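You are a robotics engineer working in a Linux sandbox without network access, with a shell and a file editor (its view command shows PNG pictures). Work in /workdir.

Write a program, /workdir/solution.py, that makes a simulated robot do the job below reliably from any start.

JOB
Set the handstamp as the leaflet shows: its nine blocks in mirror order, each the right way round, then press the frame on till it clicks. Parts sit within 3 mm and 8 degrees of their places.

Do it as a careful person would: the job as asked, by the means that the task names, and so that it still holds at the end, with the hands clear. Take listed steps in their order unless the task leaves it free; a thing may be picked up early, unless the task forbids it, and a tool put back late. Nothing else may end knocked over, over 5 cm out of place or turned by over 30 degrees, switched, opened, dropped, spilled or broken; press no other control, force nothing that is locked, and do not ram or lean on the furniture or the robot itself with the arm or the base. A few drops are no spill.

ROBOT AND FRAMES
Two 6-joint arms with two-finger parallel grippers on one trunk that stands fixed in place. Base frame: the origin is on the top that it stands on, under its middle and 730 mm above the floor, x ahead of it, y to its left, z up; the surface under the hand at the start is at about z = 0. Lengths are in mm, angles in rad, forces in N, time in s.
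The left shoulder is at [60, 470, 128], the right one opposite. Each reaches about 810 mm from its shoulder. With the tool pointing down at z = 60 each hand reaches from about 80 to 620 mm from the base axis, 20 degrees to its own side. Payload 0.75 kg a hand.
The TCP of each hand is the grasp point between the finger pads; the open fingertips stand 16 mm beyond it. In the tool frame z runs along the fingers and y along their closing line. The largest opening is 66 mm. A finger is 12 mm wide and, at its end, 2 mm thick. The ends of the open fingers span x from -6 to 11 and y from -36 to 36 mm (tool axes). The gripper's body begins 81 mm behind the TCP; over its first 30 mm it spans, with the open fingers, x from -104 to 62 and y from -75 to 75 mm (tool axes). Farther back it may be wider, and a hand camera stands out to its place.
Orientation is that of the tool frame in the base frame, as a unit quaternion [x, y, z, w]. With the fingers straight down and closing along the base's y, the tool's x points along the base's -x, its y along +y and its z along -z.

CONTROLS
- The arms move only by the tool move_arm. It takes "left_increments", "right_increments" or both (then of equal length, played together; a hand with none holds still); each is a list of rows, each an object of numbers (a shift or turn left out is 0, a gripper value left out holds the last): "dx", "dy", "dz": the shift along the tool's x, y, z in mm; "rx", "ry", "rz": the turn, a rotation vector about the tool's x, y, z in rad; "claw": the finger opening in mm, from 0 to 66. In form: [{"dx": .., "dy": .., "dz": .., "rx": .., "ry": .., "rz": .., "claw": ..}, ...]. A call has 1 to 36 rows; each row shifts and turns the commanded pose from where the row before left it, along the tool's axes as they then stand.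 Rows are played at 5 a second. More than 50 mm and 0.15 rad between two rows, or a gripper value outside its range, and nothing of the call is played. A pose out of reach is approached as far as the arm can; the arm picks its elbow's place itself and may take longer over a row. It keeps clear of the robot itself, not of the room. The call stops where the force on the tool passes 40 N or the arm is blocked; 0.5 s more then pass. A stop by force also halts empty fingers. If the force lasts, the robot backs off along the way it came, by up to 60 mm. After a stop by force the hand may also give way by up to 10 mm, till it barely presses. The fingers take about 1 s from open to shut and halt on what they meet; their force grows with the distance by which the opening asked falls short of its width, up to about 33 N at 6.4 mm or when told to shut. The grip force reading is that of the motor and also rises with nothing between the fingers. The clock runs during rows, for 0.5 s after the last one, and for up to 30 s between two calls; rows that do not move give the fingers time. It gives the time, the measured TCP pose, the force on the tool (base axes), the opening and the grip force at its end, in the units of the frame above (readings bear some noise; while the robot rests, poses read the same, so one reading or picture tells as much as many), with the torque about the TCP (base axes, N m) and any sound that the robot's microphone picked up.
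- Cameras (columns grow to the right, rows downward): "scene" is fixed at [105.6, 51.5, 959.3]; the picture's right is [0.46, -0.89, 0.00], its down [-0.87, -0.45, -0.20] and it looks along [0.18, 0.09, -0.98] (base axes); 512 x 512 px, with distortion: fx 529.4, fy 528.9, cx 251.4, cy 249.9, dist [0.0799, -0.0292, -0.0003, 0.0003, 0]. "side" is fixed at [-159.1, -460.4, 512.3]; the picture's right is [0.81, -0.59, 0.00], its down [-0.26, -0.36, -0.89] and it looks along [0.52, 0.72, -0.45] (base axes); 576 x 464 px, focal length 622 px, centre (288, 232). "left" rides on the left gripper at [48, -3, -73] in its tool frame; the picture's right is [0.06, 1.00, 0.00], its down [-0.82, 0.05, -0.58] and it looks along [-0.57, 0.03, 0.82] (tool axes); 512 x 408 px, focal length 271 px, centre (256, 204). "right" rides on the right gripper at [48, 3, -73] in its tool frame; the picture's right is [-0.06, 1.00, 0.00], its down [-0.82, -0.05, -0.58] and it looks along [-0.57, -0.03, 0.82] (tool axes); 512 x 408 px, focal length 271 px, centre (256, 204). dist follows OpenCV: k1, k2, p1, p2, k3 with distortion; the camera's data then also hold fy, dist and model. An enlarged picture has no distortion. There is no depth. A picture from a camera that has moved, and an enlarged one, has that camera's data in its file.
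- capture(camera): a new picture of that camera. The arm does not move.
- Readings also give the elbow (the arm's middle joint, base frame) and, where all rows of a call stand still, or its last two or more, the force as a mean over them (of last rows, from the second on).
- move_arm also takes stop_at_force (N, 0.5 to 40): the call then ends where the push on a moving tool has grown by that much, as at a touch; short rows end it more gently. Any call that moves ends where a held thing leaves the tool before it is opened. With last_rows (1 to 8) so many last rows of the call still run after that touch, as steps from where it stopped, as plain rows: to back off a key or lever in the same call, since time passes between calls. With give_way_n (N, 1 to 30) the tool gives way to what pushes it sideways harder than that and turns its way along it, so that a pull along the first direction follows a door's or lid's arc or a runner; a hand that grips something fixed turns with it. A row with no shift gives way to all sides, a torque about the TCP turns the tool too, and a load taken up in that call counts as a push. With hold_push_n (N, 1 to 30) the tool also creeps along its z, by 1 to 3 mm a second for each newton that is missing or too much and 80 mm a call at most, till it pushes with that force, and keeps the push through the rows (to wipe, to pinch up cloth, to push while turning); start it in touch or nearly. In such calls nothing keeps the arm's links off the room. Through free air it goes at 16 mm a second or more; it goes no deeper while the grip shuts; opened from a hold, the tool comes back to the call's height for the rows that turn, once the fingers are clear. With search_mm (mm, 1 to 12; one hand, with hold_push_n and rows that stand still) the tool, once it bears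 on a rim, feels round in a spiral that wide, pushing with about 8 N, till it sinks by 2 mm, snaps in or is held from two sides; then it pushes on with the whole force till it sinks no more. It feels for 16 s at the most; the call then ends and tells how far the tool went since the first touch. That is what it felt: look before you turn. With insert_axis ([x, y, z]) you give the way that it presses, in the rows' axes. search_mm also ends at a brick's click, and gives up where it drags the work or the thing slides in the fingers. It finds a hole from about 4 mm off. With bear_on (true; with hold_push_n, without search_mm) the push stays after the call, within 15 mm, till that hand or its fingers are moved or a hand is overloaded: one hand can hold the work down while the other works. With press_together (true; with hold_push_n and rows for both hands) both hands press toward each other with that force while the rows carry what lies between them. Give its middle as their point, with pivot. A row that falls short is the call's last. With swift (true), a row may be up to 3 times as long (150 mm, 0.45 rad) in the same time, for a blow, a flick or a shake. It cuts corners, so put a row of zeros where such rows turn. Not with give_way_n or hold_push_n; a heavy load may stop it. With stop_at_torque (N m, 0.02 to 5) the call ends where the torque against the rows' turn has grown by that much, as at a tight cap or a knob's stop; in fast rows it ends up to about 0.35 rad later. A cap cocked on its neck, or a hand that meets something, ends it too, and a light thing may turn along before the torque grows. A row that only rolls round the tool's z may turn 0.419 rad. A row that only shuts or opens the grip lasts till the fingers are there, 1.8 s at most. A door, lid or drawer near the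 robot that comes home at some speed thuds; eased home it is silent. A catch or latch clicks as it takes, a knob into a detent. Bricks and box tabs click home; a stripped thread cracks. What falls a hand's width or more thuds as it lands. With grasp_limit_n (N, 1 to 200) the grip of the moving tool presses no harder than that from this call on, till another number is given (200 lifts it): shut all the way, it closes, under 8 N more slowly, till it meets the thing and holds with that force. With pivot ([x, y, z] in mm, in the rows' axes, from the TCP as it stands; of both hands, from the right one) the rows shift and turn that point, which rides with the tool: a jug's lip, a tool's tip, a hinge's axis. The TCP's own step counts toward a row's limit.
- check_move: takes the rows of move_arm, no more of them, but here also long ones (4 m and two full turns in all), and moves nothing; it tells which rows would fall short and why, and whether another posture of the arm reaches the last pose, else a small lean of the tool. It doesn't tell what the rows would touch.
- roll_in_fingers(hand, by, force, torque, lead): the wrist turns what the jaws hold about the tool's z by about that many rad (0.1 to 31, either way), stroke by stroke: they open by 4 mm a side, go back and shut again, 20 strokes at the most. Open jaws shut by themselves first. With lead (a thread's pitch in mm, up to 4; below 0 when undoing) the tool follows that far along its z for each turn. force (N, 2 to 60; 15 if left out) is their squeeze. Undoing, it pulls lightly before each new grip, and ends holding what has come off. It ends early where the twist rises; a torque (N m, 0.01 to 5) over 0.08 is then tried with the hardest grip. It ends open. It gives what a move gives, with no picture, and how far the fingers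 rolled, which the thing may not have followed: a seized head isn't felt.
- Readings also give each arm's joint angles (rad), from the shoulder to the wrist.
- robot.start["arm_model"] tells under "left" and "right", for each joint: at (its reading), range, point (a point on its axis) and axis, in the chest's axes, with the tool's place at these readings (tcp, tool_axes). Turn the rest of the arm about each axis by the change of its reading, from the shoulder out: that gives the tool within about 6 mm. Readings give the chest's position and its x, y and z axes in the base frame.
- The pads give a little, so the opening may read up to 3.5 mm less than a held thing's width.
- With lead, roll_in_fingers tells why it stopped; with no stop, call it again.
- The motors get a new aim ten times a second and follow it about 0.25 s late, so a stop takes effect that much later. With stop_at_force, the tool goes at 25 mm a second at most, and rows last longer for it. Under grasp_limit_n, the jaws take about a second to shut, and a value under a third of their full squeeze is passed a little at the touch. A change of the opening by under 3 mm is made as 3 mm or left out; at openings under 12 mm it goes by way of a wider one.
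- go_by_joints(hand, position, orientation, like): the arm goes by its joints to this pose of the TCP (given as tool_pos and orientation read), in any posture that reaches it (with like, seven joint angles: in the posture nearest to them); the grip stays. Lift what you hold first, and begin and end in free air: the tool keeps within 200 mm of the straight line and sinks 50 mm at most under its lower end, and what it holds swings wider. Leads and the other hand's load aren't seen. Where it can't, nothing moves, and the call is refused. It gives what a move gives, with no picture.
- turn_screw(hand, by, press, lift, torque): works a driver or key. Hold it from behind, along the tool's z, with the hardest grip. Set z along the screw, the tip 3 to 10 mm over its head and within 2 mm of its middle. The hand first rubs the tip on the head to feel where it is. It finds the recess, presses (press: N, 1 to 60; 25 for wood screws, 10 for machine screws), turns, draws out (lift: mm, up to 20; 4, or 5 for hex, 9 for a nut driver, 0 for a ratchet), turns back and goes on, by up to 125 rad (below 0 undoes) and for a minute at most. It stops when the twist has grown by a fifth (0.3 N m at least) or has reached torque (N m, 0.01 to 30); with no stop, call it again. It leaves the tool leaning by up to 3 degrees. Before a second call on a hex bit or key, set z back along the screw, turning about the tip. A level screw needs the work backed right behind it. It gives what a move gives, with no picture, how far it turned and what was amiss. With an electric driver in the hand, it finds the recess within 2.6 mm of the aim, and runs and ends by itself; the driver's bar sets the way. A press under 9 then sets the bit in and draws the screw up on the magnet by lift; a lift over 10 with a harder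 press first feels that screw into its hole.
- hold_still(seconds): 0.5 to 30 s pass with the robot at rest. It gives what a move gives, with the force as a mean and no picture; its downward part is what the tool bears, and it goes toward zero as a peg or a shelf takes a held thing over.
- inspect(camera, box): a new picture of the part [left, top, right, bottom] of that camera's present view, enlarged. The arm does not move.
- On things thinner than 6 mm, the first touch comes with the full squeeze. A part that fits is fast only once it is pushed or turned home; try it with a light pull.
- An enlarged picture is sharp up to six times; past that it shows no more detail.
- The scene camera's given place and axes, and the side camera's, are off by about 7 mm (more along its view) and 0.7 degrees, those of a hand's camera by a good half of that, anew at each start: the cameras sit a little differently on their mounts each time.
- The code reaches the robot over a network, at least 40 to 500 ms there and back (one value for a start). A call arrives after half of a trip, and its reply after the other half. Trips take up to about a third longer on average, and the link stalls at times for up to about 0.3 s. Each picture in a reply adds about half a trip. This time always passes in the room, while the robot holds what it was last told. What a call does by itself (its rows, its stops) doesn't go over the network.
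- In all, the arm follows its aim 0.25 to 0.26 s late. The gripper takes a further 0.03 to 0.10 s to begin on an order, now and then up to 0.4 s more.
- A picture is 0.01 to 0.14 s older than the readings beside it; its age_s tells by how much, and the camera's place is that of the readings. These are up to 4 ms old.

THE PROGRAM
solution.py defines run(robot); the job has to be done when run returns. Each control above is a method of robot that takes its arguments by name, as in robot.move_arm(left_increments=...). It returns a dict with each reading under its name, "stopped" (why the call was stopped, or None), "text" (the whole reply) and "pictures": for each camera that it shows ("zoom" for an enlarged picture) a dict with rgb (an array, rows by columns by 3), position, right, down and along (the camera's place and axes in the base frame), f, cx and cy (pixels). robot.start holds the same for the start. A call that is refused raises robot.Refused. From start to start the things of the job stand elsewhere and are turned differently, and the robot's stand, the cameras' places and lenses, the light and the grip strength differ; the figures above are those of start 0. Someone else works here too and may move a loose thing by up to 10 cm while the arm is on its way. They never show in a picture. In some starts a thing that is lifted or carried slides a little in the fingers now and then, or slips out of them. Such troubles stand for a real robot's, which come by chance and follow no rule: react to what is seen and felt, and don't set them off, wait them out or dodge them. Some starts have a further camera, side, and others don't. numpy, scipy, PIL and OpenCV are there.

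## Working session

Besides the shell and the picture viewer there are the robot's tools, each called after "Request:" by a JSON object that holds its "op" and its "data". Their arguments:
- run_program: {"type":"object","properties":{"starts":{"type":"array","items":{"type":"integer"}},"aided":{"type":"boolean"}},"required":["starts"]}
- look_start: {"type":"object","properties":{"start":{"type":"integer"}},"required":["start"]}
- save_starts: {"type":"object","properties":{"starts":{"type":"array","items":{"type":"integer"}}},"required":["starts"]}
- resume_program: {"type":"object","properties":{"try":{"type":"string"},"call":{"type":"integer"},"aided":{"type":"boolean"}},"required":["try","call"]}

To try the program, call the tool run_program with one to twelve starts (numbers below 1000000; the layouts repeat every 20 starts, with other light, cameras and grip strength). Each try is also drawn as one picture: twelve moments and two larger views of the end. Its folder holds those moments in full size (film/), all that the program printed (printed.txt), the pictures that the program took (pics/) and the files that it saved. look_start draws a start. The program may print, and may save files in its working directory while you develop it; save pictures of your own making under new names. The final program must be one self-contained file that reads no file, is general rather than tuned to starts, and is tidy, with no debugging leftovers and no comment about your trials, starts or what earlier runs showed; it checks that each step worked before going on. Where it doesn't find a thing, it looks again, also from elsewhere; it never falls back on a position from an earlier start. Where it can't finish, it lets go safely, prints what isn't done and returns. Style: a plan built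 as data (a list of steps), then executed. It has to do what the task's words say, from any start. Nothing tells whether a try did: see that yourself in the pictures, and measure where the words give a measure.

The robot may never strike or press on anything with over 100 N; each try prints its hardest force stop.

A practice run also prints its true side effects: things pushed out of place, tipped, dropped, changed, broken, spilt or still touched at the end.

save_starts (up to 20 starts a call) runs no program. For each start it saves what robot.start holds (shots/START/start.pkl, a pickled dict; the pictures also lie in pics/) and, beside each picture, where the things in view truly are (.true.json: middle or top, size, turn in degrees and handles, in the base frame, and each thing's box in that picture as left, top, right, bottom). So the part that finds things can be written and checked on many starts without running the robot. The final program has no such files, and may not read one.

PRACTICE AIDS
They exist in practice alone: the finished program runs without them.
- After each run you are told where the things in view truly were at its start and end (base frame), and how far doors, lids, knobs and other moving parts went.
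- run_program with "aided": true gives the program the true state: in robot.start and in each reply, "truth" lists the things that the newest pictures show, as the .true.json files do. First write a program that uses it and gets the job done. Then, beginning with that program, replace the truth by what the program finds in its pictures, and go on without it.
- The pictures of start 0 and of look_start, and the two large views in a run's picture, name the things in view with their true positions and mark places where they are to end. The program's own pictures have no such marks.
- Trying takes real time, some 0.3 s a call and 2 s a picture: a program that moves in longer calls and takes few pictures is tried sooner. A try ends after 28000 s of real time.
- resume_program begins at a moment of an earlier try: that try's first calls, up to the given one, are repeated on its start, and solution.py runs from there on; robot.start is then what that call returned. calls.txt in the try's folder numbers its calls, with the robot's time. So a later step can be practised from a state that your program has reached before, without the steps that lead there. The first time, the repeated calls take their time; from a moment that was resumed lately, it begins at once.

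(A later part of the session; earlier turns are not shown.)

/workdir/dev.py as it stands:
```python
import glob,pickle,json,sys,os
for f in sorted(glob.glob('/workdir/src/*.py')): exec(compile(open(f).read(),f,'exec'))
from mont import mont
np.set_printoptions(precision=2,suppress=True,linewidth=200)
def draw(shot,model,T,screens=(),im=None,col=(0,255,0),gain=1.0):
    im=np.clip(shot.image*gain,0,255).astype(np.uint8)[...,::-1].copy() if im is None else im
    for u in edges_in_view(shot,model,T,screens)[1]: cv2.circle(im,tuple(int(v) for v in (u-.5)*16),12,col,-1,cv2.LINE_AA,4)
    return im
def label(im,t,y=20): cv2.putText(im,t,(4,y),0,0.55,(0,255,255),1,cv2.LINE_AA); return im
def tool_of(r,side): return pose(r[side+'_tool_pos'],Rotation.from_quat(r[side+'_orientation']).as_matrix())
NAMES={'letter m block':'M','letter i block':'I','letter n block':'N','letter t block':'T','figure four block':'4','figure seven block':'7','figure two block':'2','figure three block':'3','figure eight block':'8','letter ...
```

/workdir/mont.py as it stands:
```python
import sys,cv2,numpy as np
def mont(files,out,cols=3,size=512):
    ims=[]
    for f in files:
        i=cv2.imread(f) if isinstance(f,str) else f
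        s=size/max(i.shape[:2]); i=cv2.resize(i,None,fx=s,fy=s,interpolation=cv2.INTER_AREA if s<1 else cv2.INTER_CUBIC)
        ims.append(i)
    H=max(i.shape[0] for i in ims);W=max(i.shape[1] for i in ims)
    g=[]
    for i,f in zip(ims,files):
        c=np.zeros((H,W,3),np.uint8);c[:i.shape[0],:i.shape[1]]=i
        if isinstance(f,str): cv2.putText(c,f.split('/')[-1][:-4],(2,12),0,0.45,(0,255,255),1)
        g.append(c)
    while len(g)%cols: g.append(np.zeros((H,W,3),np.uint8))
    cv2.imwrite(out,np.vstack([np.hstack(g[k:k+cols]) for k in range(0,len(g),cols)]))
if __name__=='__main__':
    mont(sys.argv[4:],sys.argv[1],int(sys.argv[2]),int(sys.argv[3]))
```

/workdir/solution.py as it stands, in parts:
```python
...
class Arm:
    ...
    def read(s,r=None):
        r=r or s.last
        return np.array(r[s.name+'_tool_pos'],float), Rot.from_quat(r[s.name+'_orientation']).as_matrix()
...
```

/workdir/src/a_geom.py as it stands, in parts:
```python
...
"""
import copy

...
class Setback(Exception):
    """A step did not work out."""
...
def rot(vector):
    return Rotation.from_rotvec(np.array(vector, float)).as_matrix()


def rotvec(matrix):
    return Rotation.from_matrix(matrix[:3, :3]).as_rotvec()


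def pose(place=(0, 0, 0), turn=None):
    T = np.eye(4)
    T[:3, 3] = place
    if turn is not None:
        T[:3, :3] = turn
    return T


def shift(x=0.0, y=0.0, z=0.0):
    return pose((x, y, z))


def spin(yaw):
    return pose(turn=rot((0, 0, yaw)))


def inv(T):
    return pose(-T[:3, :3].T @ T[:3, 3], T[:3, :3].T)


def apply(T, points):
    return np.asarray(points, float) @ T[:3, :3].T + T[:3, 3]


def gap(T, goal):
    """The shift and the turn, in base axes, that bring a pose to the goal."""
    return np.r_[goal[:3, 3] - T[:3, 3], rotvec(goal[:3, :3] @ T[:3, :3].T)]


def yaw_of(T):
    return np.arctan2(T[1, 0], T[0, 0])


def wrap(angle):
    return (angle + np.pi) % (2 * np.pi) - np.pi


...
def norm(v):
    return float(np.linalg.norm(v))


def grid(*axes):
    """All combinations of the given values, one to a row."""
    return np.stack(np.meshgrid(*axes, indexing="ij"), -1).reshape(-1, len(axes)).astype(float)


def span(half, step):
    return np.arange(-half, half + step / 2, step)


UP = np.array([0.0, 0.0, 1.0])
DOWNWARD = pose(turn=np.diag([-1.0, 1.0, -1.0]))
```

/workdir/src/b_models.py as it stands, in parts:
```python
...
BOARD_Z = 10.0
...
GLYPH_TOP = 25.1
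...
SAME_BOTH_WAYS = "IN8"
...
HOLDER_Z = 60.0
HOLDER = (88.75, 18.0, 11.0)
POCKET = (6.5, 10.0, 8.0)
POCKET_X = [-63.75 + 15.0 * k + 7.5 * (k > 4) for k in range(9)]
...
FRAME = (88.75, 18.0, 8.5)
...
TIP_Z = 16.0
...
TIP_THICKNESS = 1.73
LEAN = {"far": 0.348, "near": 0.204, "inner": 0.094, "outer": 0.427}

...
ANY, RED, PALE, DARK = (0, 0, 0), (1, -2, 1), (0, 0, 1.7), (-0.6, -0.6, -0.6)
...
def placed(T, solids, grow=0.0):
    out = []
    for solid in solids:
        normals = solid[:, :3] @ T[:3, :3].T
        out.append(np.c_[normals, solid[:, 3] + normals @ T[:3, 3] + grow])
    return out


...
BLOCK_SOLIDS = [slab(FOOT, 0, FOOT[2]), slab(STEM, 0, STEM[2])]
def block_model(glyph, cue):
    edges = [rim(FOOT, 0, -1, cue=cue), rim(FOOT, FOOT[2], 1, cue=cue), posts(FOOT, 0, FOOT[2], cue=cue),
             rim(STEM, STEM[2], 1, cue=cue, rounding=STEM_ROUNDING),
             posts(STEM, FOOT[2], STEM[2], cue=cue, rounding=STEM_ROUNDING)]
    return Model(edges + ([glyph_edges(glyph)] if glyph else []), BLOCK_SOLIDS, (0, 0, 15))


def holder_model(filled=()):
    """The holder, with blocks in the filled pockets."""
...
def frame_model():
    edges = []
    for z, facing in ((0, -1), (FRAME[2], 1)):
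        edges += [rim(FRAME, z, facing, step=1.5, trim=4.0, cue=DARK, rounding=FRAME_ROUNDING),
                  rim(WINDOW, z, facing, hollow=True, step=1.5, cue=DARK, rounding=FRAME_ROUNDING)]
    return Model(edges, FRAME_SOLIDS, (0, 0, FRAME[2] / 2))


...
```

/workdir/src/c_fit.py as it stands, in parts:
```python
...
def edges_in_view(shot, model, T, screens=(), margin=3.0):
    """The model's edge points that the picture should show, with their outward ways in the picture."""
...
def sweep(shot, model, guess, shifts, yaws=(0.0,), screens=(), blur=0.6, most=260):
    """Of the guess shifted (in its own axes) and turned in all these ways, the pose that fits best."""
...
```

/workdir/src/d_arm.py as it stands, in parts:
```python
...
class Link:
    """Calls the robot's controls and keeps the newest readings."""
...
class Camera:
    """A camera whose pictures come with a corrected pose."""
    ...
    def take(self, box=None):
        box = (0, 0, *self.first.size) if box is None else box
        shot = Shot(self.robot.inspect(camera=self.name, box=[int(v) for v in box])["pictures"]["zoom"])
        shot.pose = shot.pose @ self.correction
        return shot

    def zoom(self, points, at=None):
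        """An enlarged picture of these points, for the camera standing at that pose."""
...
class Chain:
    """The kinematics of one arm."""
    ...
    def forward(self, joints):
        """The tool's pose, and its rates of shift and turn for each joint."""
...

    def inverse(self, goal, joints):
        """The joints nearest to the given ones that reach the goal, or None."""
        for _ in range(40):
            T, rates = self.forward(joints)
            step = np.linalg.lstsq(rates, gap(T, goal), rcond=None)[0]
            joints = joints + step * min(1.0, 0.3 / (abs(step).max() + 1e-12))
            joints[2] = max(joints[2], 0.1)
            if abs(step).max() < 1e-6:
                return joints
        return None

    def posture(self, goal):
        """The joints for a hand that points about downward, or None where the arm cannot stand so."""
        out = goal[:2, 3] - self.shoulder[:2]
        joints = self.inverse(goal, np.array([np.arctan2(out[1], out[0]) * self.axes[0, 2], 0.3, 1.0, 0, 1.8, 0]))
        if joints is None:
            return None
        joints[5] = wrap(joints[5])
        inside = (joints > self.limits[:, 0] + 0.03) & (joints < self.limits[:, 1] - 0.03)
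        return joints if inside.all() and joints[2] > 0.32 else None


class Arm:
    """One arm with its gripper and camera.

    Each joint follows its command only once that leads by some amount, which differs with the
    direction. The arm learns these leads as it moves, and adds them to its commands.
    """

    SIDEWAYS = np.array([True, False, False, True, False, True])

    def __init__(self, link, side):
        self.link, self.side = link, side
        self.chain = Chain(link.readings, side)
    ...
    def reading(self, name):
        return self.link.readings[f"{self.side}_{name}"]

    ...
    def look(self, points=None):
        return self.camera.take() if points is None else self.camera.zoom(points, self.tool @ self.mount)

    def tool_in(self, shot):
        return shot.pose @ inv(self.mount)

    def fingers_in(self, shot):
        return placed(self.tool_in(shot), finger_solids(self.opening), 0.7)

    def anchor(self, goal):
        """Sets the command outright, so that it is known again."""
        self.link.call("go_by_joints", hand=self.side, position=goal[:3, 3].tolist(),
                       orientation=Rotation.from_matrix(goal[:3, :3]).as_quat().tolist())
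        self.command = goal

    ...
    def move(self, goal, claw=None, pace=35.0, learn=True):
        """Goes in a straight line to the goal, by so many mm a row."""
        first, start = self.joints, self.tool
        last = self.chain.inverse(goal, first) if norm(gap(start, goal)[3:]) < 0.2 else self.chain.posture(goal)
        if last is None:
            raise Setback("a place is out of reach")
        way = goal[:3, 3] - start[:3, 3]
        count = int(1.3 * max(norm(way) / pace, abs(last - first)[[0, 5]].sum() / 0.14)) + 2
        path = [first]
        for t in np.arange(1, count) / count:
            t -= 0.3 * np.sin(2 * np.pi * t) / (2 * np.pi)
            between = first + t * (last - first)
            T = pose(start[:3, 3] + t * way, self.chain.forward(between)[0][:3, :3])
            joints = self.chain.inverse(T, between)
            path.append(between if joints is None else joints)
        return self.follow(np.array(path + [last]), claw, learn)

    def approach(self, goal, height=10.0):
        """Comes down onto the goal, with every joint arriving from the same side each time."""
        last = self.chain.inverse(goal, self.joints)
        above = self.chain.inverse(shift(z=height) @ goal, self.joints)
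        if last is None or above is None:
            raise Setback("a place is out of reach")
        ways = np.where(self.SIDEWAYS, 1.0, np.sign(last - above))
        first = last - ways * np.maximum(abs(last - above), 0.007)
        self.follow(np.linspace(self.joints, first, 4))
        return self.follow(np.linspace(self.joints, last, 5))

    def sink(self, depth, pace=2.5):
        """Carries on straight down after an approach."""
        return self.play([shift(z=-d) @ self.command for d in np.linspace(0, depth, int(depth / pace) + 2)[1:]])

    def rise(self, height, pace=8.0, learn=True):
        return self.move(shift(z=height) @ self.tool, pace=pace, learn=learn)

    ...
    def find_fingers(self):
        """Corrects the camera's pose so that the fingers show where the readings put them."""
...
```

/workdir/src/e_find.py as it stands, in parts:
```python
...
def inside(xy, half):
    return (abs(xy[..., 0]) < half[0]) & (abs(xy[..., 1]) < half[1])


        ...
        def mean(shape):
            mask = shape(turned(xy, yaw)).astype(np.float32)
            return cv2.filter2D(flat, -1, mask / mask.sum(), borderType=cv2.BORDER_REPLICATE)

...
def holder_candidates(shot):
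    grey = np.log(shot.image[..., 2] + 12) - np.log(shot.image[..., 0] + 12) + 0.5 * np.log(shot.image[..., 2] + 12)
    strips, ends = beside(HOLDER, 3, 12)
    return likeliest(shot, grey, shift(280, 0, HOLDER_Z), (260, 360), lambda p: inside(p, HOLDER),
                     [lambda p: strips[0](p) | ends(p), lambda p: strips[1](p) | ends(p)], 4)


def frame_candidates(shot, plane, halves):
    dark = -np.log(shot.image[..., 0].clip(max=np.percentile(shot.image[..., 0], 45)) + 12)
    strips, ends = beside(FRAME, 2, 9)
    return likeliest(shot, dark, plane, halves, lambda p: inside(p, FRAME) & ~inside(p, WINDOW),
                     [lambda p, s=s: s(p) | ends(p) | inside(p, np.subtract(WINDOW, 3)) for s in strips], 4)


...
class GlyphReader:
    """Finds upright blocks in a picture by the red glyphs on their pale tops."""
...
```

View /workdir/v/a.png

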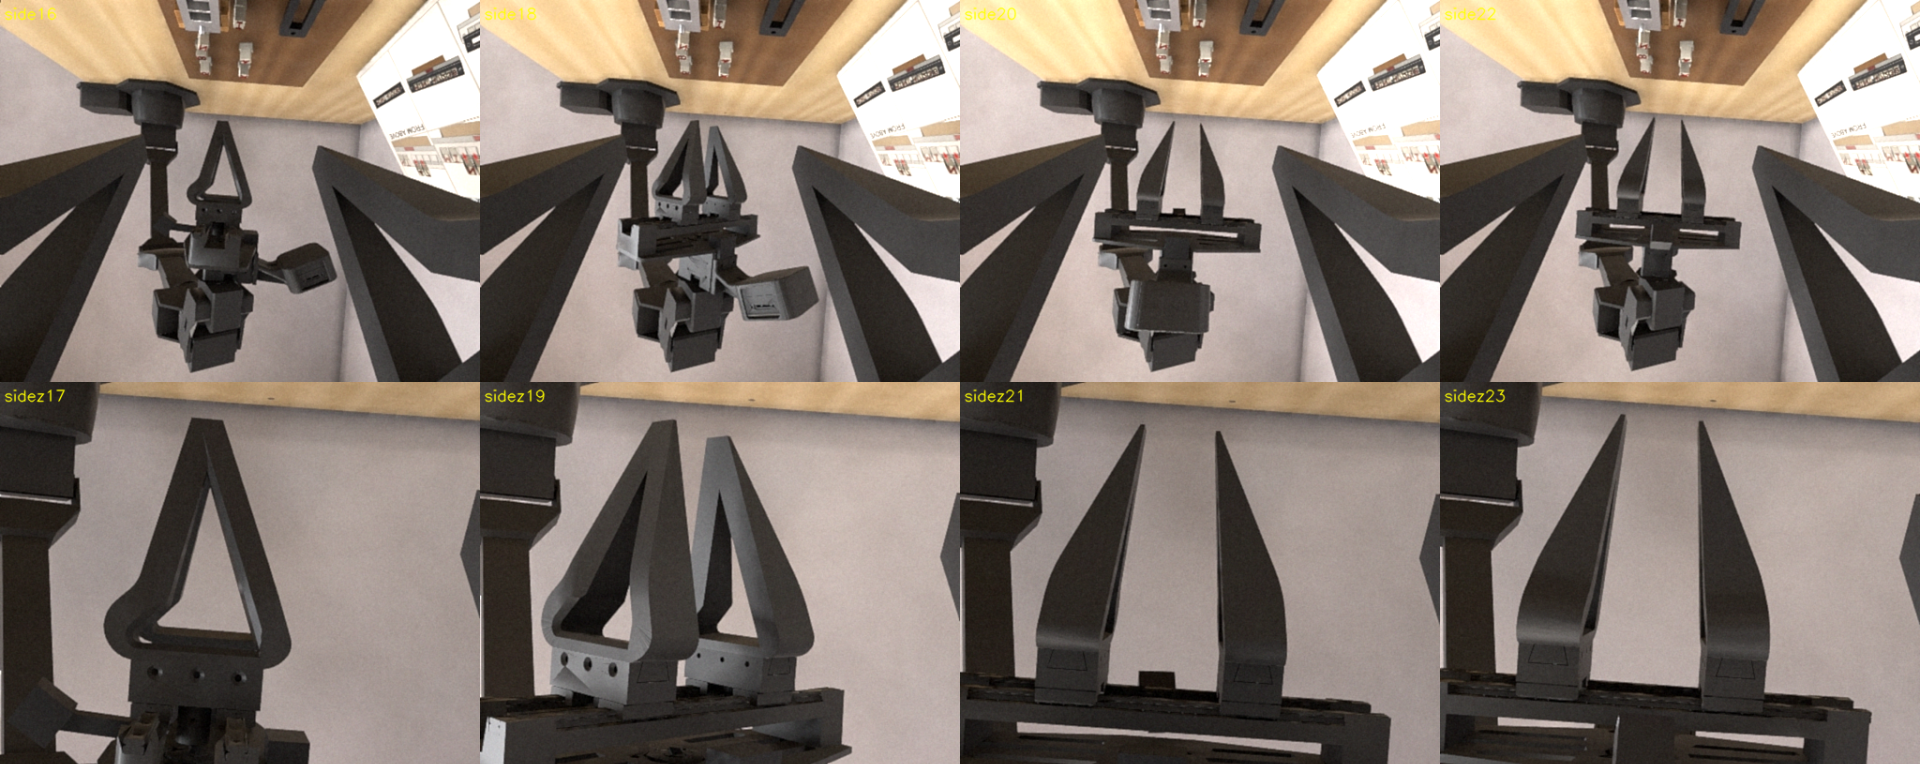

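```bash
cd /workdir && python3 - <<'E'
s=open('/workdir/src/b_models.py').read()
s=s.replace('"near": 0.204, "inner": 0.094, "outer": 0.427','"near": 0.25, "inner": 0.094, "outer": 0.385')
open('/workdir/src/b_models.py','w').write(s)
E
cat > src/f_job.py <<'E'
# ---------------------------------------------------------------- the job

ROW = "83274TNIM"
TRAVEL_Z = 135.0
BOARD = (360.0, 120.0)
BOARD_ON_HOLDER = shift(0, 60, BOARD_Z - HOLDER_Z)
PAD_X = 3.0


def levelled(T):
    return pose(T[:3, 3]) @ spin(yaw_of(T))


def at_height(T, z):
    return shift(z=z - T[2, 3]) @ T


def pinch(x, height, yaw=0.0):
    """The tool's pose on a part, with the fingertips at this place of it."""
    return shift(x, 0, height) @ spin(yaw) @ DOWNWARD @ shift(-PAD_X, 0, -TIP_Z)


def aim(tool, part, relative):
    """The reading at which the tool will stand so on a level part that it sees from its present pose.

    The tool truly leans against its reading, so the part seems to lean; the way to it is turned back by that.
    """
    wanted = part @ relative
    lean = rot(np.cross(part[:3, 2], UP))
    return pose(tool[:3, 3] + lean @ (wanted[:3, 3] - tool[:3, 3]), wanted[:3, :3])


def around(T, half, low=0.0, high=0.0):
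    return apply(T, grid((-half[0], half[0]), (-half[1], half[1]), (low, high)))


class Job:
    def __init__(self, robot):
        self.link = Link(robot)
        self.arms = [Arm(self.link, side) for side in ("left", "right")]
        self.scene = Camera(robot, "scene")
        self.reader = GlyphReader()
        self.holder, self.frame, self.blocks, self.filled = None, None, {}, set()
        self.holder_for, self.working = {}, None

    # ------------------------------------------------------------ getting about

    def home(self, arm):
        return pose(arm.chain.shoulder + (240, 0, 110)) @ DOWNWARD

    def take_turn(self, arm):
        """Parks the arm that worked last, unless it is this one."""
        if self.working not in (None, arm):
            self.lift(self.working)
            self.working.move(self.home(self.working))
        self.working = arm

    def lift(self, arm):
        if arm.tool[2, 3] < TRAVEL_Z - 10:
            arm.move(at_height(arm.tool, TRAVEL_Z), pace=15)

    def travel(self, arm, goal, claw=None):
        """Goes to the place above the goal, over the top of everything."""
        self.take_turn(arm)
        self.lift(arm)
        arm.move(at_height(goal, TRAVEL_Z), claw)

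    def ready(self):
        """Parks both arms and has each camera find its own fingers."""
        for arm in self.arms:
            arm.anchor(arm.tool)
            arm.move(self.home(arm), claw=36)
            for nudge in ((0, 0, -40), (-50, 0, -40), (0, 60, -60), (40, -40, -60)):
                if arm.find_fingers():
                    break
                arm.move(shift(*nudge) @ self.home(arm))
            else:
                raise Setback(f"the {arm.side} camera does not show its fingers clearly")

    # ------------------------------------------------------------ looking

    def find_holder(self):
        whole = self.scene.take()
        model = holder_model()
        for guess in holder_candidates(whole):
            shot = self.scene.zoom(around(guess, (105, 35)))
            fits = []
            for way in (guess, guess @ spin(np.pi)):
                rough, score = sweep(shot, model, way, grid(span(8, 1), span(5, 1), (-20, 0, 20)), span(0.04, 0.02))
                fits.append(fit([shot], model, rough, (4, 4, 15, 0.01, 0.01, 0.04), (2, 1.2, 0.8)))
            best = max(fits, key=lambda f: f.found + 0.01 * f.pose[0, 1])
            if best.found > 0.4:
                self.holder = levelled(best.pose)
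                return
        raise Setback("the holder is not found")

    def sight_holder(self, arm):
        """Looks along the whole holder with an empty hand."""
        over = at_height(self.holder @ pinch(0, 0), TRAVEL_Z)
        places = (over @ shift(x) for x in sorted(span(90, 15), key=abs))
        self.travel(arm, next(T for T in places if arm.chain.posture(T) is not None), claw=66)
        shot, model = arm.look(), holder_model(self.filled)
        guess = at_height(self.holder, HOLDER_Z)
        rough, _ = sweep(shot, model, guess, grid(span(27, 1.5), span(27, 1.5), span(10, 5)), span(0.07, 0.035),
                         arm.fingers_in(shot), blur=1.0)
        seen = fit([shot], model, rough, (6, 6, 10, 0.06, 0.08, 0.06), (4, 3, 2, 1, 0.6), arm.fingers_in(shot))
        if seen.found < 0.4:
            raise Setback("the hand's camera does not find the holder")
        self.holder_for[arm] = seen.pose

    def align_scene(self):
        """Corrects the scene camera's place by the holder, as the nearer hand sees it."""
        arm = min(self.arms, key=lambda a: norm(a.chain.shoulder - self.holder[:3, 3]))
        self.sight_holder(arm)
        fix = pose(self.holder_for[arm][:3, 3] * (1, 1, 0) + HOLDER_Z * UP - self.holder[:3, 3])
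        self.holder = fix @ self.holder
        self.scene.correction = inv(self.scene.first.pose) @ fix @ self.scene.first.pose

    @property
    def board(self):
        return self.holder @ BOARD_ON_HOLDER

    def survey(self):
        """Finds the loose blocks and the frame with the scene camera."""
        self.take_turn(None)
        found = {}
        for x, y in grid(span(296, 148), (-65, 65)):
            tile = self.board @ shift(x, y)
            shot = self.scene.zoom(around(tile, (84, 76), 0, GLYPH_TOP))
            for glyph, (score, T) in self.reader.read(shot, tile, (84, 76)).items():
                if score > found.get(glyph, (0,))[0] and not inside(apply(inv(self.holder), T[:3, 3]), HOLDER):
                    found[glyph] = (score, T)
        self.blocks = {glyph: T for glyph, (_, T) in found.items()}
        self.frame = self.find_frame()

    def find_frame(self):
        model = frame_model()
        for guess in frame_candidates(self.scene.take(), self.board @ shift(z=FRAME[2]), np.subtract(BOARD, 10)):
            guess = at_height(guess, BOARD_Z)
            shot = self.scene.zoom(around(guess, (105, 35)))
            rough, _ = sweep(shot, model, guess, grid(span(12, 1), span(6, 1), [0]), span(0.06, 0.02))
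            seen = fit([shot], model, rough, (4, 4, 3, 0.005, 0.005, 0.04), (2, 1.2, 0.8))
            if seen.found > 0.4:
                return levelled(seen.pose)
        return None

    def sight_block(self, arm, glyph, guess, reach):
        """The pose of this block, if the hand's camera shows it within reach of the guess."""
        shot = arm.look(around(guess, (reach + 12,) * 2, 0, GLYPH_TOP))
        found = self.reader.read(shot, guess, (reach + 5,) * 2)
        if glyph not in found:
            raise Setback(f"block {glyph} is not where it was")
        rough = found[glyph][1]
        if glyph in SAME_BOTH_WAYS and rough[:3, 0] @ guess[:3, 0] < 0:
            rough = rough @ spin(np.pi)
        seen = fit([shot], block_model(glyph, PALE), rough, (5, 5, 10, 0.04, 0.04, 0.1), (2, 1.4, 0.9, 0.5),
                   arm.fingers_in(shot))
        if seen.red < 0.6:
            raise Setback(f"block {glyph} is not seen clearly")
        return seen.pose, arm.tool_in(shot)

    def block_in_hand(self, arm, shot, glyph, held, cue, reaches):
        tool = arm.tool_in(shot)
        seen = fit([shot], block_model(glyph, cue), tool @ held, (2, 1, 2, 0.03, 0.1, 0.03), reaches,
                   arm.fingers_in(shot))
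        if seen.red < 0.6:
            raise Setback(f"block {glyph} is not held as it should be")
        return inv(tool) @ seen.pose

    # ------------------------------------------------------------ planning

    def reaches(self, arm, tool):
        return all(arm.chain.posture(T) is not None for T in (tool, at_height(tool, TRAVEL_Z)))

    def pocket(self, holder, glyph):
        return holder @ shift(POCKET_X[ROW.index(glyph)])

    def plan_block(self, glyph):
        """The arm and the grip for a block, and whether they take it straight to its pocket."""
        block, options = self.blocks[glyph], []
        for arm, yaw in itertools.product(self.arms, (0, np.pi)):
            grip = pinch(0, 12, yaw)
            if self.reaches(arm, block @ grip):
                place = self.pocket(self.holder, glyph) @ pinch(0, 12)
                direct = (yaw == 0 or glyph in SAME_BOTH_WAYS) and self.reaches(arm, place)
                options.append((1000 * (not direct) + norm(block[:3, 3] - arm.chain.shoulder), arm, grip, direct))
        if not options:
            raise Setback(f"block {glyph} is out of reach")
        return min(options, key=lambda option: option[0])[1:]

    def free_spot(self, arm, glyph, grip):
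        """Where to stand a block so that it can be taken straight to its pocket."""
        others = [T[:3, 3] for other, T in self.blocks.items() if other != glyph]
        others += list(apply(self.holder, grid(span(95, 10), (-25, 25), [0])))
        if self.frame is not None:
            others += list(apply(self.frame, grid(span(85, 10), (-8, 8), [0])))
        spots = apply(self.board, grid(span(250, 10), span(100, 10), [0]))
        room = np.linalg.norm(spots[:, None, :2] - np.array(others)[:, :2], axis=-1).min(1)
        far = np.max([np.linalg.norm(spots - a.chain.shoulder, axis=1) for a in self.arms], 0)
        setters = [a for a in self.arms if self.reaches(a, self.pocket(self.holder, glyph) @ pinch(0, 12))]
        for spot in spots[np.argsort(0.15 * far + 8 * (far - 560).clip(0) - room.clip(max=50))[:40]]:
            for yaw in (0, np.pi / 2, -np.pi / 2, np.pi):
                T = pose(spot) @ spin(yaw_of(self.holder) + yaw)
                if self.reaches(arm, T @ grip) and any(self.reaches(a, T @ pinch(0, 12)) for a in setters):
                    return T
        raise Setback(f"there is no room to hand block {glyph} over")

    # ------------------------------------------------------------ handling blocks

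    def pick_block(self, arm, glyph, grip):
        """Takes the block and tells its pose in the tool's axes."""
        block = self.blocks[glyph]
        self.travel(arm, block @ grip, claw=26)
        block, tool = self.sight_block(arm, glyph, block, 30)
        arm.move(aim(tool, block, shift(z=30) @ grip), pace=15)
        for _ in range(5):
            block, tool = self.sight_block(arm, glyph, block, 8)
            arm.approach(aim(tool, block, shift(z=18) @ grip))
            block, tool = self.sight_block(arm, glyph, block, 8)
            off = (inv(block) @ tool @ inv(grip))[:3, 3]
            if norm(off[:2]) < 1.0:
                break
        arm.sink(off[2])
        arm.grip(0, 20)
        if not 10 < arm.opening < 17:
            raise Setback(f"the fingers missed block {glyph}")
        arm.rise(25, learn=False)
        shot = arm.look(around(arm.tool @ inv(grip), (14, 16), 0, GLYPH_TOP))
        return self.block_in_hand(arm, shot, glyph, inv(grip), PALE, (3, 2, 1, 0.6, 0.4))

    def stand_block(self, arm, glyph, held, spot):
        self.travel(arm, spot @ inv(held))
        goal = spot @ shift(z=15) @ inv(held)
        arm.move(shift(z=10) @ goal, pace=15)
        arm.approach(goal)
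        for _ in range(10):
            before = arm.tool[2, 3]
            arm.sink(4)
            if before - arm.tool[2, 3] < 1.5:
                break
        arm.grip(26)
        self.blocks[glyph] = at_height(levelled(arm.tool @ held), BOARD_Z)
        arm.rise(25, learn=False)

    def sight_pocket(self, arm, glyph, held, search=0.0):
        """Looks at the held block over its pocket; gives the block's pose in the tool, and the tool's."""
        index = ROW.index(glyph)
        holder, model = self.holder_for[arm], holder_model(self.filled)
        pocket = self.pocket(holder, glyph)
        shot = arm.look(np.vstack([around(pocket @ shift(-14), (24, 21)),
                                   around(arm.tool @ held, (8, 10), 0, GLYPH_TOP)]))
        held = self.block_in_hand(arm, shot, glyph, held, ANY, (1.5, 0.8, 0.5, 0.4))
        screens = arm.fingers_in(shot) + placed(arm.tool_in(shot) @ held, BLOCK_SOLIDS, 0.7)
        rough = holder
        if search:
            rough, _ = sweep(shot, model, holder, grid(span(search, 0.7), span(search, 0.7), span(4, 2)), (0,), screens)
        seen = fit([shot], model, holder, (4, 4, 4, 0.01, 0.015, 0.03), (2, 1.2, 0.7, 0.5), screens, rough,
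                   (POCKET_X[index], 0, 0))
        if seen.found < 0.4:
            raise Setback("the hand's camera does not find the pocket")
        self.holder_for[arm] = seen.pose
        return held, arm.tool_in(shot)

    def seat_block(self, arm, glyph, held):
        def over(height):
            return aim(tool, self.pocket(self.holder_for[arm], glyph), shift(z=height) @ inv(held))

        def offset():
            T = inv(self.pocket(self.holder_for[arm], glyph)) @ tool @ held
            return np.r_[T[:3, 3], rotvec(T)]

        self.travel(arm, self.pocket(self.holder, glyph) @ inv(held))
        held, tool = self.sight_pocket(arm, glyph, held, 6)
        arm.approach(over(22), 20)
        held, tool = self.sight_pocket(arm, glyph, held, 3)
        for attempt in range(16):
            arm.approach(over(2.5))
            held, tool = self.sight_pocket(arm, glyph, held)
            off = offset()
            worst = max(abs(off[0]) + 9.5 * abs(off[5]), abs(off[1]) + 6 * abs(off[5]))
            if worst > 0.35 + 0.03 * attempt:
                continue
            arm.sink(off[2] + POCKET[2] + 2)
            held, tool = self.sight_pocket(arm, glyph, held)
            if offset()[2] < -5:
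                arm.grip(26)
                arm.rise(25, learn=False)
                self.filled.add(ROW.index(glyph))
                del self.blocks[glyph]
                return
            arm.rise(8, learn=False)
        raise Setback(f"block {glyph} does not go into its pocket")

    def set_block(self, glyph):
        for _ in range(3):
            arm, grip, direct = self.plan_block(glyph)
            if direct and arm not in self.holder_for:
                self.sight_holder(arm)
            spot = None if direct else self.free_spot(arm, glyph, grip)
            held = self.pick_block(arm, glyph, grip)
            if direct:
                if held[0, 0] > 0:
                    held = held @ spin(np.pi)
                return self.seat_block(arm, glyph, held)
            self.stand_block(arm, glyph, held, spot)


PLAN = [("ready",), ("find_holder",), ("align_scene",), ("survey",),
        *(("set_block", glyph) for glyph in "MINT47238"), ("take_turn", None)]


def run(robot):
    job = Job(robot)
    for step, *arguments in PLAN:
        getattr(job, step)(*arguments)
E
sed -i 's/^import copy$/import copy\nimport itertools/' src/a_geom.py
cat > debug.py <<'E'

# ================================================================ DEBUG LAYER
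import sys, pickle, traceback, time
np.set_printoptions(precision=2, suppress=True, linewidth=200)
LOG = open("log.txt", "w")
STATE = {"clock": 0, "call": 0, "truth": None, "n": 0, "fits": []}
def log(*a):
    print("%6.1f c%d" % (STATE["clock"], STATE["call"]), *a, file=LOG, flush=True)
def p6(T):
    return np.r_[T[:3, 3], np.degrees(rotvec(T))]
class Spy:
    def __init__(s, robot):
        s.r = robot; s.start = robot.start; s.Refused = robot.Refused
        s.rec = open("replies.pkl", "wb"); pickle.dump(("start", {}, robot.start), s.rec)
    def __getattr__(s, name):
        def f(**kw):
            r = getattr(s.r, name)(**kw); STATE["call"] += 1
            STATE["clock"] = r.get("clock", STATE["clock"])
            if r.get("truth"): STATE["truth"] = r["truth"]
            if r.get("stopped"): log("STOPPED", name, r["stopped"])
            for k in r:
                if "sound" in k or "heard" in k: log("SOUND", k, r[k])
            pickle.dump((name, kw, r), s.rec); s.rec.flush()
            return r
        return f
_fit = fit
def fit(shots, model, guess, slack, reaches, screens=(), start=None, middle=None):
    F = _fit(shots, model, guess, slack, reaches, screens, start, middle)
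    s = shots[-1]
    if not hasattr(s, "im"):
        s.im = s.image.astype(np.uint8)[..., ::-1].copy(); s.name = "f%04d.jpg" % STATE["call"]
    for u in edges_in_view(s, model, F.pose, screens)[1]:
        cv2.circle(s.im, tuple(int(v) for v in (u - .5) * 16), 10, (0, 255, 0), -1, cv2.LINE_AA, 4)
    cv2.imwrite(s.name, s.im)
    STATE["fits"].append("%s:%.2f/%.2f/%d" % (sys._getframe(1).f_code.co_name[-8:], F.found, F.red, F.count))
    return F
def wrap_method(cls, name, after=None, before=None):
    inner = getattr(cls, name, None)
    if inner is None: return
    def f(self, *a, **k):
        short = [x.side if isinstance(x, Arm) else x for x in a if isinstance(x, (Arm, str, int, float))]
        if before: log(">", name, *short)
        try:
            r = inner(self, *a, **k)
        except Setback as e:
            if not getattr(e, "told", 0): log("SETBACK", name, e, " ".join(STATE["fits"])); STATE["fits"] = []; e.told = 1
            raise
        if after:
            log(" ", name, *short, after(self, r, *a), " ".join(STATE["fits"])); STATE["fits"] = []
        return r
    setattr(cls, name, f)
exec(HOOKS)
_run = run
def run(robot):
    t0 = time.time()
    try:
        _run(Spy(robot))
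    except Exception:
        log(traceback.format_exc()); print(traceback.format_exc()[-600:])
    log("END real %.0f" % (time.time() - t0))
E
cat > hooks.py <<'E'
for n in ("set_block", "pick_block", "stand_block", "seat_block"): wrap_method(Job, n, before=True)
wrap_method(Arm, "find_fingers", lambda s, r: (r, p6(s.camera.correction)))
wrap_method(Job, "find_holder", lambda s, r: p6(s.holder))
wrap_method(Job, "sight_holder", lambda s, r, arm: p6(s.holder_for[arm]))
wrap_method(Job, "survey", lambda s, r: ({g: p6(T)[[0, 1, 5]].round().tolist() for g, T in s.blocks.items()}, None if s.frame is None else p6(s.frame)))
wrap_method(Job, "sight_block", lambda s, r, *a: "%s tip %s" % (p6(r[0]), p6(inv(r[0]) @ r[1] @ inv(pinch(0, 0)))))
wrap_method(Job, "pick_block", lambda s, r, arm, g, grip: "held %s" % p6(grip @ r))
wrap_method(Job, "sight_pocket", lambda s, r, arm, g, *a: "off %s held %s H %s" % (p6(inv(s.pocket(s.holder_for[arm], g)) @ r[1] @ r[0]), p6(pinch(0, 12) @ r[0]), p6(spin(np.pi/2) @ s.pocket(s.holder_for[arm], g))))
wrap_method(Arm, "grip", lambda s, r, *a: (s.opening, s.reading("finger_force")))
wrap_method(Arm, "approach", lambda s, r, goal, *a: "miss %s lead %s" % (gap(goal, s.tool) * np.repeat([1, 57.3], 3), (s.leads * 1000).round().astype(int).tolist()))
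wrap_method(Arm, "sink", lambda s, r, *a: "%s F %s" % (s.tool[:3, 3], s.reading("ft_force")))
E
cat > build.py <<'E'
import glob,sys
src="\n\n".join(open(f).read().strip("\n")+"\n" for f in sorted(glob.glob('/workdir/src/*.py')))
if 'final' not in sys.argv:
    hooks=open('/workdir/hooks.py').read()+"".join(open(f).read() for f in sys.argv[1:])
    src+="\nHOOKS = %r\n"%hooks+open('/workdir/debug.py').read()
compile(src,'solution.py','exec')
open('/workdir/solution.py','w').write(src)
E
python3 build.py && python3 - <<'E'
exec(open('/workdir/dev.py').read())
import time
st=pickle.load(open('shots/0/start.pkl','rb'))
for side in('left','right'):
    c=Chain(st,side);T=tool_of(st,side);t=time.time();print(c.posture(T),st[side+'_joint angles'],time.time()-t)
    for r in(150,200,300,500,550,560,570):
        print(r,[None if q is None else q.round(2) for q in [c.posture(pose(c.shoulder*(1,1,0)+(r*.6,-np.sign(c.shoulder[1])*r*.8,z))@spin(-np.pi/2)@DOWNWARD) for z in(38,135)]])
E
```

```text
[ 0.59 -0.03  1.44  0.    1.73  0.59] [0.59, -0.026, 0.0, 1.443, 0.0, 1.735, 0.592] 0.0014214515686035156
150 [array([ 0.93, -0.49,  2.71, -0.  ,  0.91, -0.64]), array([ 0.93, -0.68,  2.47, -0.  ,  1.36, -0.64])]
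200 [array([ 0.93, -0.29,  2.57, -0.  ,  0.86, -0.64]), array([ 0.93, -0.49,  2.35, -0.  ,  1.28, -0.64])]
300 [array([ 0.93,  0.02,  2.23, -0.  ,  0.89, -0.64]), array([ 0.93, -0.14,  2.05, -0.  ,  1.24, -0.64])]
500 [array([ 0.93,  0.6 ,  1.32, -0.  ,  1.22, -0.64]), array([ 0.93,  0.52,  1.13, -0.  ,  1.49, -0.64])]
550 [array([ 0.93,  0.79,  0.97, -0.  ,  1.38, -0.64]), array([ 0.93,  0.77,  0.69, -0.  ,  1.68, -0.64])]
560 [array([ 0.93,  0.84,  0.88, -0.  ,  1.42, -0.64]), array([ 0.93,  0.85,  0.54, -0.  ,  1.75, -0.64])]
570 [array([ 0.93,  0.9 ,  0.78, -0.  ,  1.47, -0.64]), None]
[0.95 0.56 0.69 0.   1.9  0.95] [0.948, 0.564, 0.0, 0.691, 0.0, 1.902, 0.946] 0.00133514404296875
150 [array([ 0.93, -0.49,  2.71,  0.  ,  0.91,  2.5 ]), array([ 0.93, -0.68,  2.47,  0.  ,  1.36,  2.5 ])]
200 [array([ 0.93, -0.29,  2.57,  0.  ,  0.86,  2.5 ]), array([ 0.93, -0.49,  2.35,  0.  ,  1.28,  2.5 ])]
300 [array([0.93, 0.02, 2.23, 0.  , 0.89, 2.5 ]), array([ 0.93, -0.14,  2.05,  0.  ,  1.23,  2.5 ])]
500 [array([0.93, 0.6 , 1.33, 0.  , 1.22, 2.5 ]), array([0.93, 0.52, 1.13, 0.  , 1.49, 2.5 ])]
550 [array([0.93, 0.79, 0.97, 0.  , 1.37, 2.5 ]), array([0.93, 0.77, 0.69, 0.  , 1.68, 2.5 ])]
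560 [array([0.93, 0.84, 0.88, 0.  , 1.42, 2.5 ]), array([0.93, 0.85, 0.54, 0.  , 1.75, 2.5 ])]
570 [array([0.93, 0.9 , 0.78, 0.  , 1.47, 2.5 ]), None]
```

```bash
cd /workdir && python3 - <<'E'
s=open('src/d_arm.py').read()
a=s.index('    def inverse(');b=s.index('class Arm:')
s=s[:a]+'''    def inverse(self, goal, joints):
        """The joints nearest to the given ones that reach the goal, or None."""
        for _ in range(40):
            T, rates = self.forward(joints)
            step = np.linalg.lstsq(rates, gap(T, goal), rcond=None)[0]
            joints = joints + step * min(1.0, 0.3 / (abs(step).max() + 1e-12))
            joints[2] = max(joints[2], 0.1)
            if abs(step).max() < 1e-6:
                return joints
        return None

    def allows(self, joints, margin):
        return joints is not None and (abs(joints - self.limits.mean(1)) < np.ptp(self.limits, axis=1) / 2 - margin).all()

    def posture(self, goal, margin=0.08):
        """The joints for a hand that points about downward, or None where the arm cannot stand so."""
        out = goal[:2, 3] - self.shoulder[:2]
        joints = self.inverse(goal, np.array([np.arctan2(out[1], out[0]) * self.axes[0, 2], 0.3, 1.0, 0, 1.8, 0]))
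        if joints is None:
            return None
        joints[5] = wrap(joints[5])
        return joints if self.allows(joints, margin) and joints[2] > 5 * margin else None

    def solve(self, goal, joints):
        """The joints for the goal, the short way round if the wrist's range has room for that."""
        near = self.inverse(goal, joints)
        joints = near if self.allows(near, 0.0) else self.posture(goal, 0.0)
        if joints is None:
            raise Setback("a place is out of reach")
        return joints


'''+s[b:]
s=s.replace('''        last = self.chain.inverse(goal, first) if norm(gap(start, goal)[3:]) < 0.2 else self.chain.posture(goal)
        if last is None:
            raise Setback("a place is out of reach")
''','''        last = self.chain.solve(goal, first)
''')
s=s.replace('''        last = self.chain.inverse(goal, self.joints)
        above = self.chain.inverse(shift(z=height) @ goal, self.joints)
        if last is None or above is None:
            raise Setback("a place is out of reach")
''','''        last, above = (self.chain.solve(T, self.joints) for T in (goal, shift(z=height) @ goal))
''')
open('src/d_arm.py','w').write(s)
E
python3 build.py
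```

```text
(no output)
```

Request:
{"op": "run_program", "data": {"starts": [3]}}

```text
start 3: the program ran to its end; ended at 83 s after 50 calls; force stops 0; side effects: stamp m is still touched; picture: runs/009_start3/film.png
truly, at the start (base frame, mm): letter m block middle [299.0, 168.0, 23.0], turned -3.0 degrees; letter i block middle [270.0, -160.0, 23.0], turned -178.0 degrees; letter n block middle [209.0, -184.0, 23.0], turned 138.0 degrees; letter t block middle [221.0, 188.0, 23.0], turned -104.0 degrees; figure four block middle [270.0, -215.0, 23.0], turned -79.0 degrees; figure seven block middle [205.0, 140.0, 23.0], turned -84.0 degrees; figure two block middle [280.0, 266.0, 23.0], turned -67.0 degrees; figure three block middle [302.0, 70.0, 23.0], turned -51.0 degrees; figure eight block middle [228.0, -240.0, 23.0], turned -133.0 degrees; retaining frame middle [344.0, -84.0, 15.0], turned -101.0 degrees; letter k block middle [270.0, -270.0, 23.0], turned -96.0 degrees; type holder middle [220.0, -10.0, 40.0], turned -90.0 degrees; type board middle [280.0, -10.0, 27.0], turned -90.0 degrees; handstamp leaflet middle [560.0, 5.0, 133.0], turned -87.0 degrees; figure six block middle [205.0, -270.0, 23.0], turned -83.0 degrees; letter a block middle [205.0, 250.0, 23.0], turned -76.0 degrees
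truly, at the end (base frame, mm): letter m block middle [299.0, 168.0, 23.0], turned -3.0 degrees; letter i block middle [270.0, -160.0, 23.0], turned -178.0 degrees; letter n block middle [209.0, -184.0, 23.0], turned 138.0 degrees; letter t block middle [221.0, 188.0, 23.0], turned -104.0 degrees; figure four block middle [270.0, -215.0, 23.0], turned -79.0 degrees; figure seven block middle [205.0, 140.0, 23.0], turned -84.0 degrees; figure two block middle [280.0, 266.0, 23.0], turned -67.0 degrees; figure three block middle [302.0, 70.0, 23.0], turned -52.0 degrees; figure eight block middle [228.0, -240.0, 23.0], turned -133.0 degrees; retaining frame middle [344.0, -84.0, 15.0], turned -101.0 degrees; letter a block middle [205.0, 250.0, 23.0], turned -76.0 degrees; type board middle [280.0, -10.0, 27.0], turned -90.0 degrees; type holder middle [220.0, -10.0, 40.0], turned -90.0 degrees; letter k block middle [270.0, -270.0, 23.0], turned -96.0 degrees; handstamp leaflet middle [560.0, 5.0, 133.0], turned -87.0 degrees; figure six block middle [205.0, -270.0, 23.0], turned -83.0 degrees
in run
    _run(Spy(robot))
    ~~~~^^^^^^^^^^^^
  File "solution.py", line 1138, in run
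    getattr(job, step)(*arguments)
    ~~~~~~~~~~~~~~~~~~^^^^^^^^^^^^
  File "solution.py", line 1184, in f
    r = inner(self, *a, **k)
  File "solution.py", line 1123, in set_block
    held = self.pick_block(arm, glyph, grip)
  File "solution.py", line 1184, in f
    r = inner(self, *a, **k)
  File "solution.py", line 1184, in f
    r = inner(self, *a, **k)
  File "solution.py", line 1049, in pick_block
    raise Setback(f"the fingers missed block {glyph}")
<run_path>.Setback: the fingers missed block M
```

```bash
cd /workdir && cut -c1-330 runs/009_start3/log.txt | head -30; ls runs/009_start3; wc -l solution.py; python3 mont.py v/a.png 4 480 $(ls runs/009_start3/f0*.jpg)
```

```text
   6.4 c3   find_fingers (np.True_, array([ 0.07, -2.17, -6.24, -0.51,  0.05, -0.19])) _fingers:1.00/0.00/114
  13.1 c6   find_fingers (np.True_, array([  3.44,  -6.01, -12.7 ,  -0.29,  -0.21,   0.16])) _fingers:1.00/0.00/114
  13.1 c8   find_holder [226.65 -13.87  60.74  -0.    -0.   -90.64] d_holder:0.85/0.00/716 d_holder:0.91/0.00/766
  25.7 c11   sight_holder right [211.43 -12.04  63.49   2.24   2.02 -90.47] t_holder:0.65/0.00/461
  37.8 c25   survey ({'A': [200.0, 245.0, -76.0], '2': [274.0, 260.0, -71.0], 'T': [215.0, 183.0, -106.0], '7': [199.0, 136.0, -86.0], 'M': [292.0, 163.0, -6.0], '3': [294.0, 66.0, -51.0], '8': [217.0, -240.0, 44.0], '4': [259.0, -216.0, -81.0], 'N': [199.0, -184.0, -41.0], 'I': [260.0, -162.0, -1.0], 'K': [259.0, -270.0, -96.0]
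  37.8 c25 > set_block M
  37.8 c25 > pick_block left M
  49.3 c27   sight_block left M 30 [295.78 161.74  13.13  -1.51  -0.18   3.18] tip [ -7.69  -3.36 109.46   1.14  -0.04  -8.51] ht_block:0.93/0.86/186
  52.6 c29   sight_block left M 8 [296.81 163.95  12.    -1.31  -0.48   3.61] tip [-5.16  0.15 46.58 -0.37 -0.21 -0.01] ht_block:0.99/1.00/198
  57.4 c31   approach miss [ 0.27 -0.55 -0.46  0.05  0.02 -0.17] lead [[-4, -24, -13, -5, -2, -7], [4, -4, 1, 3, 7, 6]] 
  57.4 c32   sight_block left M 8 [296.66 164.13  11.93  -1.4   -0.62   3.57] tip [-4.58 -0.71 34.01  0.15 -0.32  0.13] ht_block:1.00/1.00/200
  57.4 c33   sight_block left M 8 [296.69 164.19  11.91  -1.37  -0.61   3.58] tip [-4.64 -0.62 33.92  0.13 -0.32  0.12] ht_block:1.00/1.00/200
  62.5 c35   approach miss [-0.71 -0.15  0.21  0.1   0.16  0.31] lead [[-3, -33, -12, -3, -6, -6], [4, -4, 3, 2, 3, 3]] 
  62.5 c36   sight_block left M 8 [296.66 164.27  11.74  -1.35  -0.59   3.56] tip [-5.42 -0.38 34.61  0.04 -0.34  0.41] ht_block:0.99/1.00/198
  62.5 c37   sight_block left M 8 [296.68 164.22  11.81  -1.34  -0.61   3.59] tip [-5.43 -0.29 34.43  0.04 -0.31  0.4 ] ht_block:0.98/1.00/197
  67.7 c39   approach miss [ 0.01  0.03  0.12 -0.14 -0.2  -0.38] lead [[-2, -36, -13, -5, -3, -2], [3, -3, 0, 2, 5, 6]] 
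  67.7 c40   sight_block left M 8 [296.59 164.28  11.64  -1.38  -0.59   3.66] tip [-4.88 -0.21 34.29 -0.13 -0.74 -0.33] ht_block:0.99/1.00/198
  67.7 c41   sight_block left M 8 [296.55 164.33  11.66  -1.35  -0.57   3.63] tip [-4.97 -0.11 34.16 -0.13 -0.75 -0.3 ] ht_block:0.99/1.00/198
  72.8 c43   approach miss [-0.01 -0.39  0.27  0.09 -0.    0.15] lead [[-2, -35, -15, -4, -4, -2], [3, -3, 2, 2, 6, 3]] 
  72.8 c44   sight_block left M 8 [296.64 164.28  12.03  -1.38  -0.57   3.56] tip [-4.97 -0.51 34.22  0.04 -0.53  0.35] ht_block:1.00/1.00/200
  72.8 c45   sight_block left M 8 [296.6  164.32  12.1   -1.37  -0.6    3.57] tip [-5.03 -0.41 34.05  0.05 -0.49  0.34] ht_block:0.99/1.00/198
  78.0 c47   approach miss [ 0.37 -0.39  0.03  0.11  0.14 -0.25] lead [[-2, -37, -13, -5, -7, -1], [3, -5, 5, 1, 3, 7]] 
  78.0 c48   sight_block left M 8 [296.47 164.09  12.01  -1.35  -0.58   3.59] tip [-4.51 -0.26 34.56  0.   -0.38 -0.16] ht_block:0.98/1.00/196
  81.3 c49   sink 22.564095505159838 [300.  165.4  35.6] F [0.4, -0.3, 1.5] 
  83.3 c50   grip 0 20 (18.0, 17.5) 
  83.3 c50 SETBACK pick_block the fingers missed block M 
  83.3 c50 Traceback (most recent call last):
  File "solution.py", line 1197, in run
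    _run(Spy(robot))
    ~~~~^^^^^^^^^^^^
calls.txt
f0003.jpg
f0006.jpg
f0008.jpg
f0011.jpg
f0025.jpg
f0027.jpg
f0029.jpg
f0032.jpg
f0033.jpg
f0036.jpg
f0037.jpg
f0040.jpg
f0041.jpg
f0044.jpg
f0045.jpg
f0048.jpg
film
film.png
log.txt
pics
printed.txt
replies.pkl
solution.py
1200 solution.py
```

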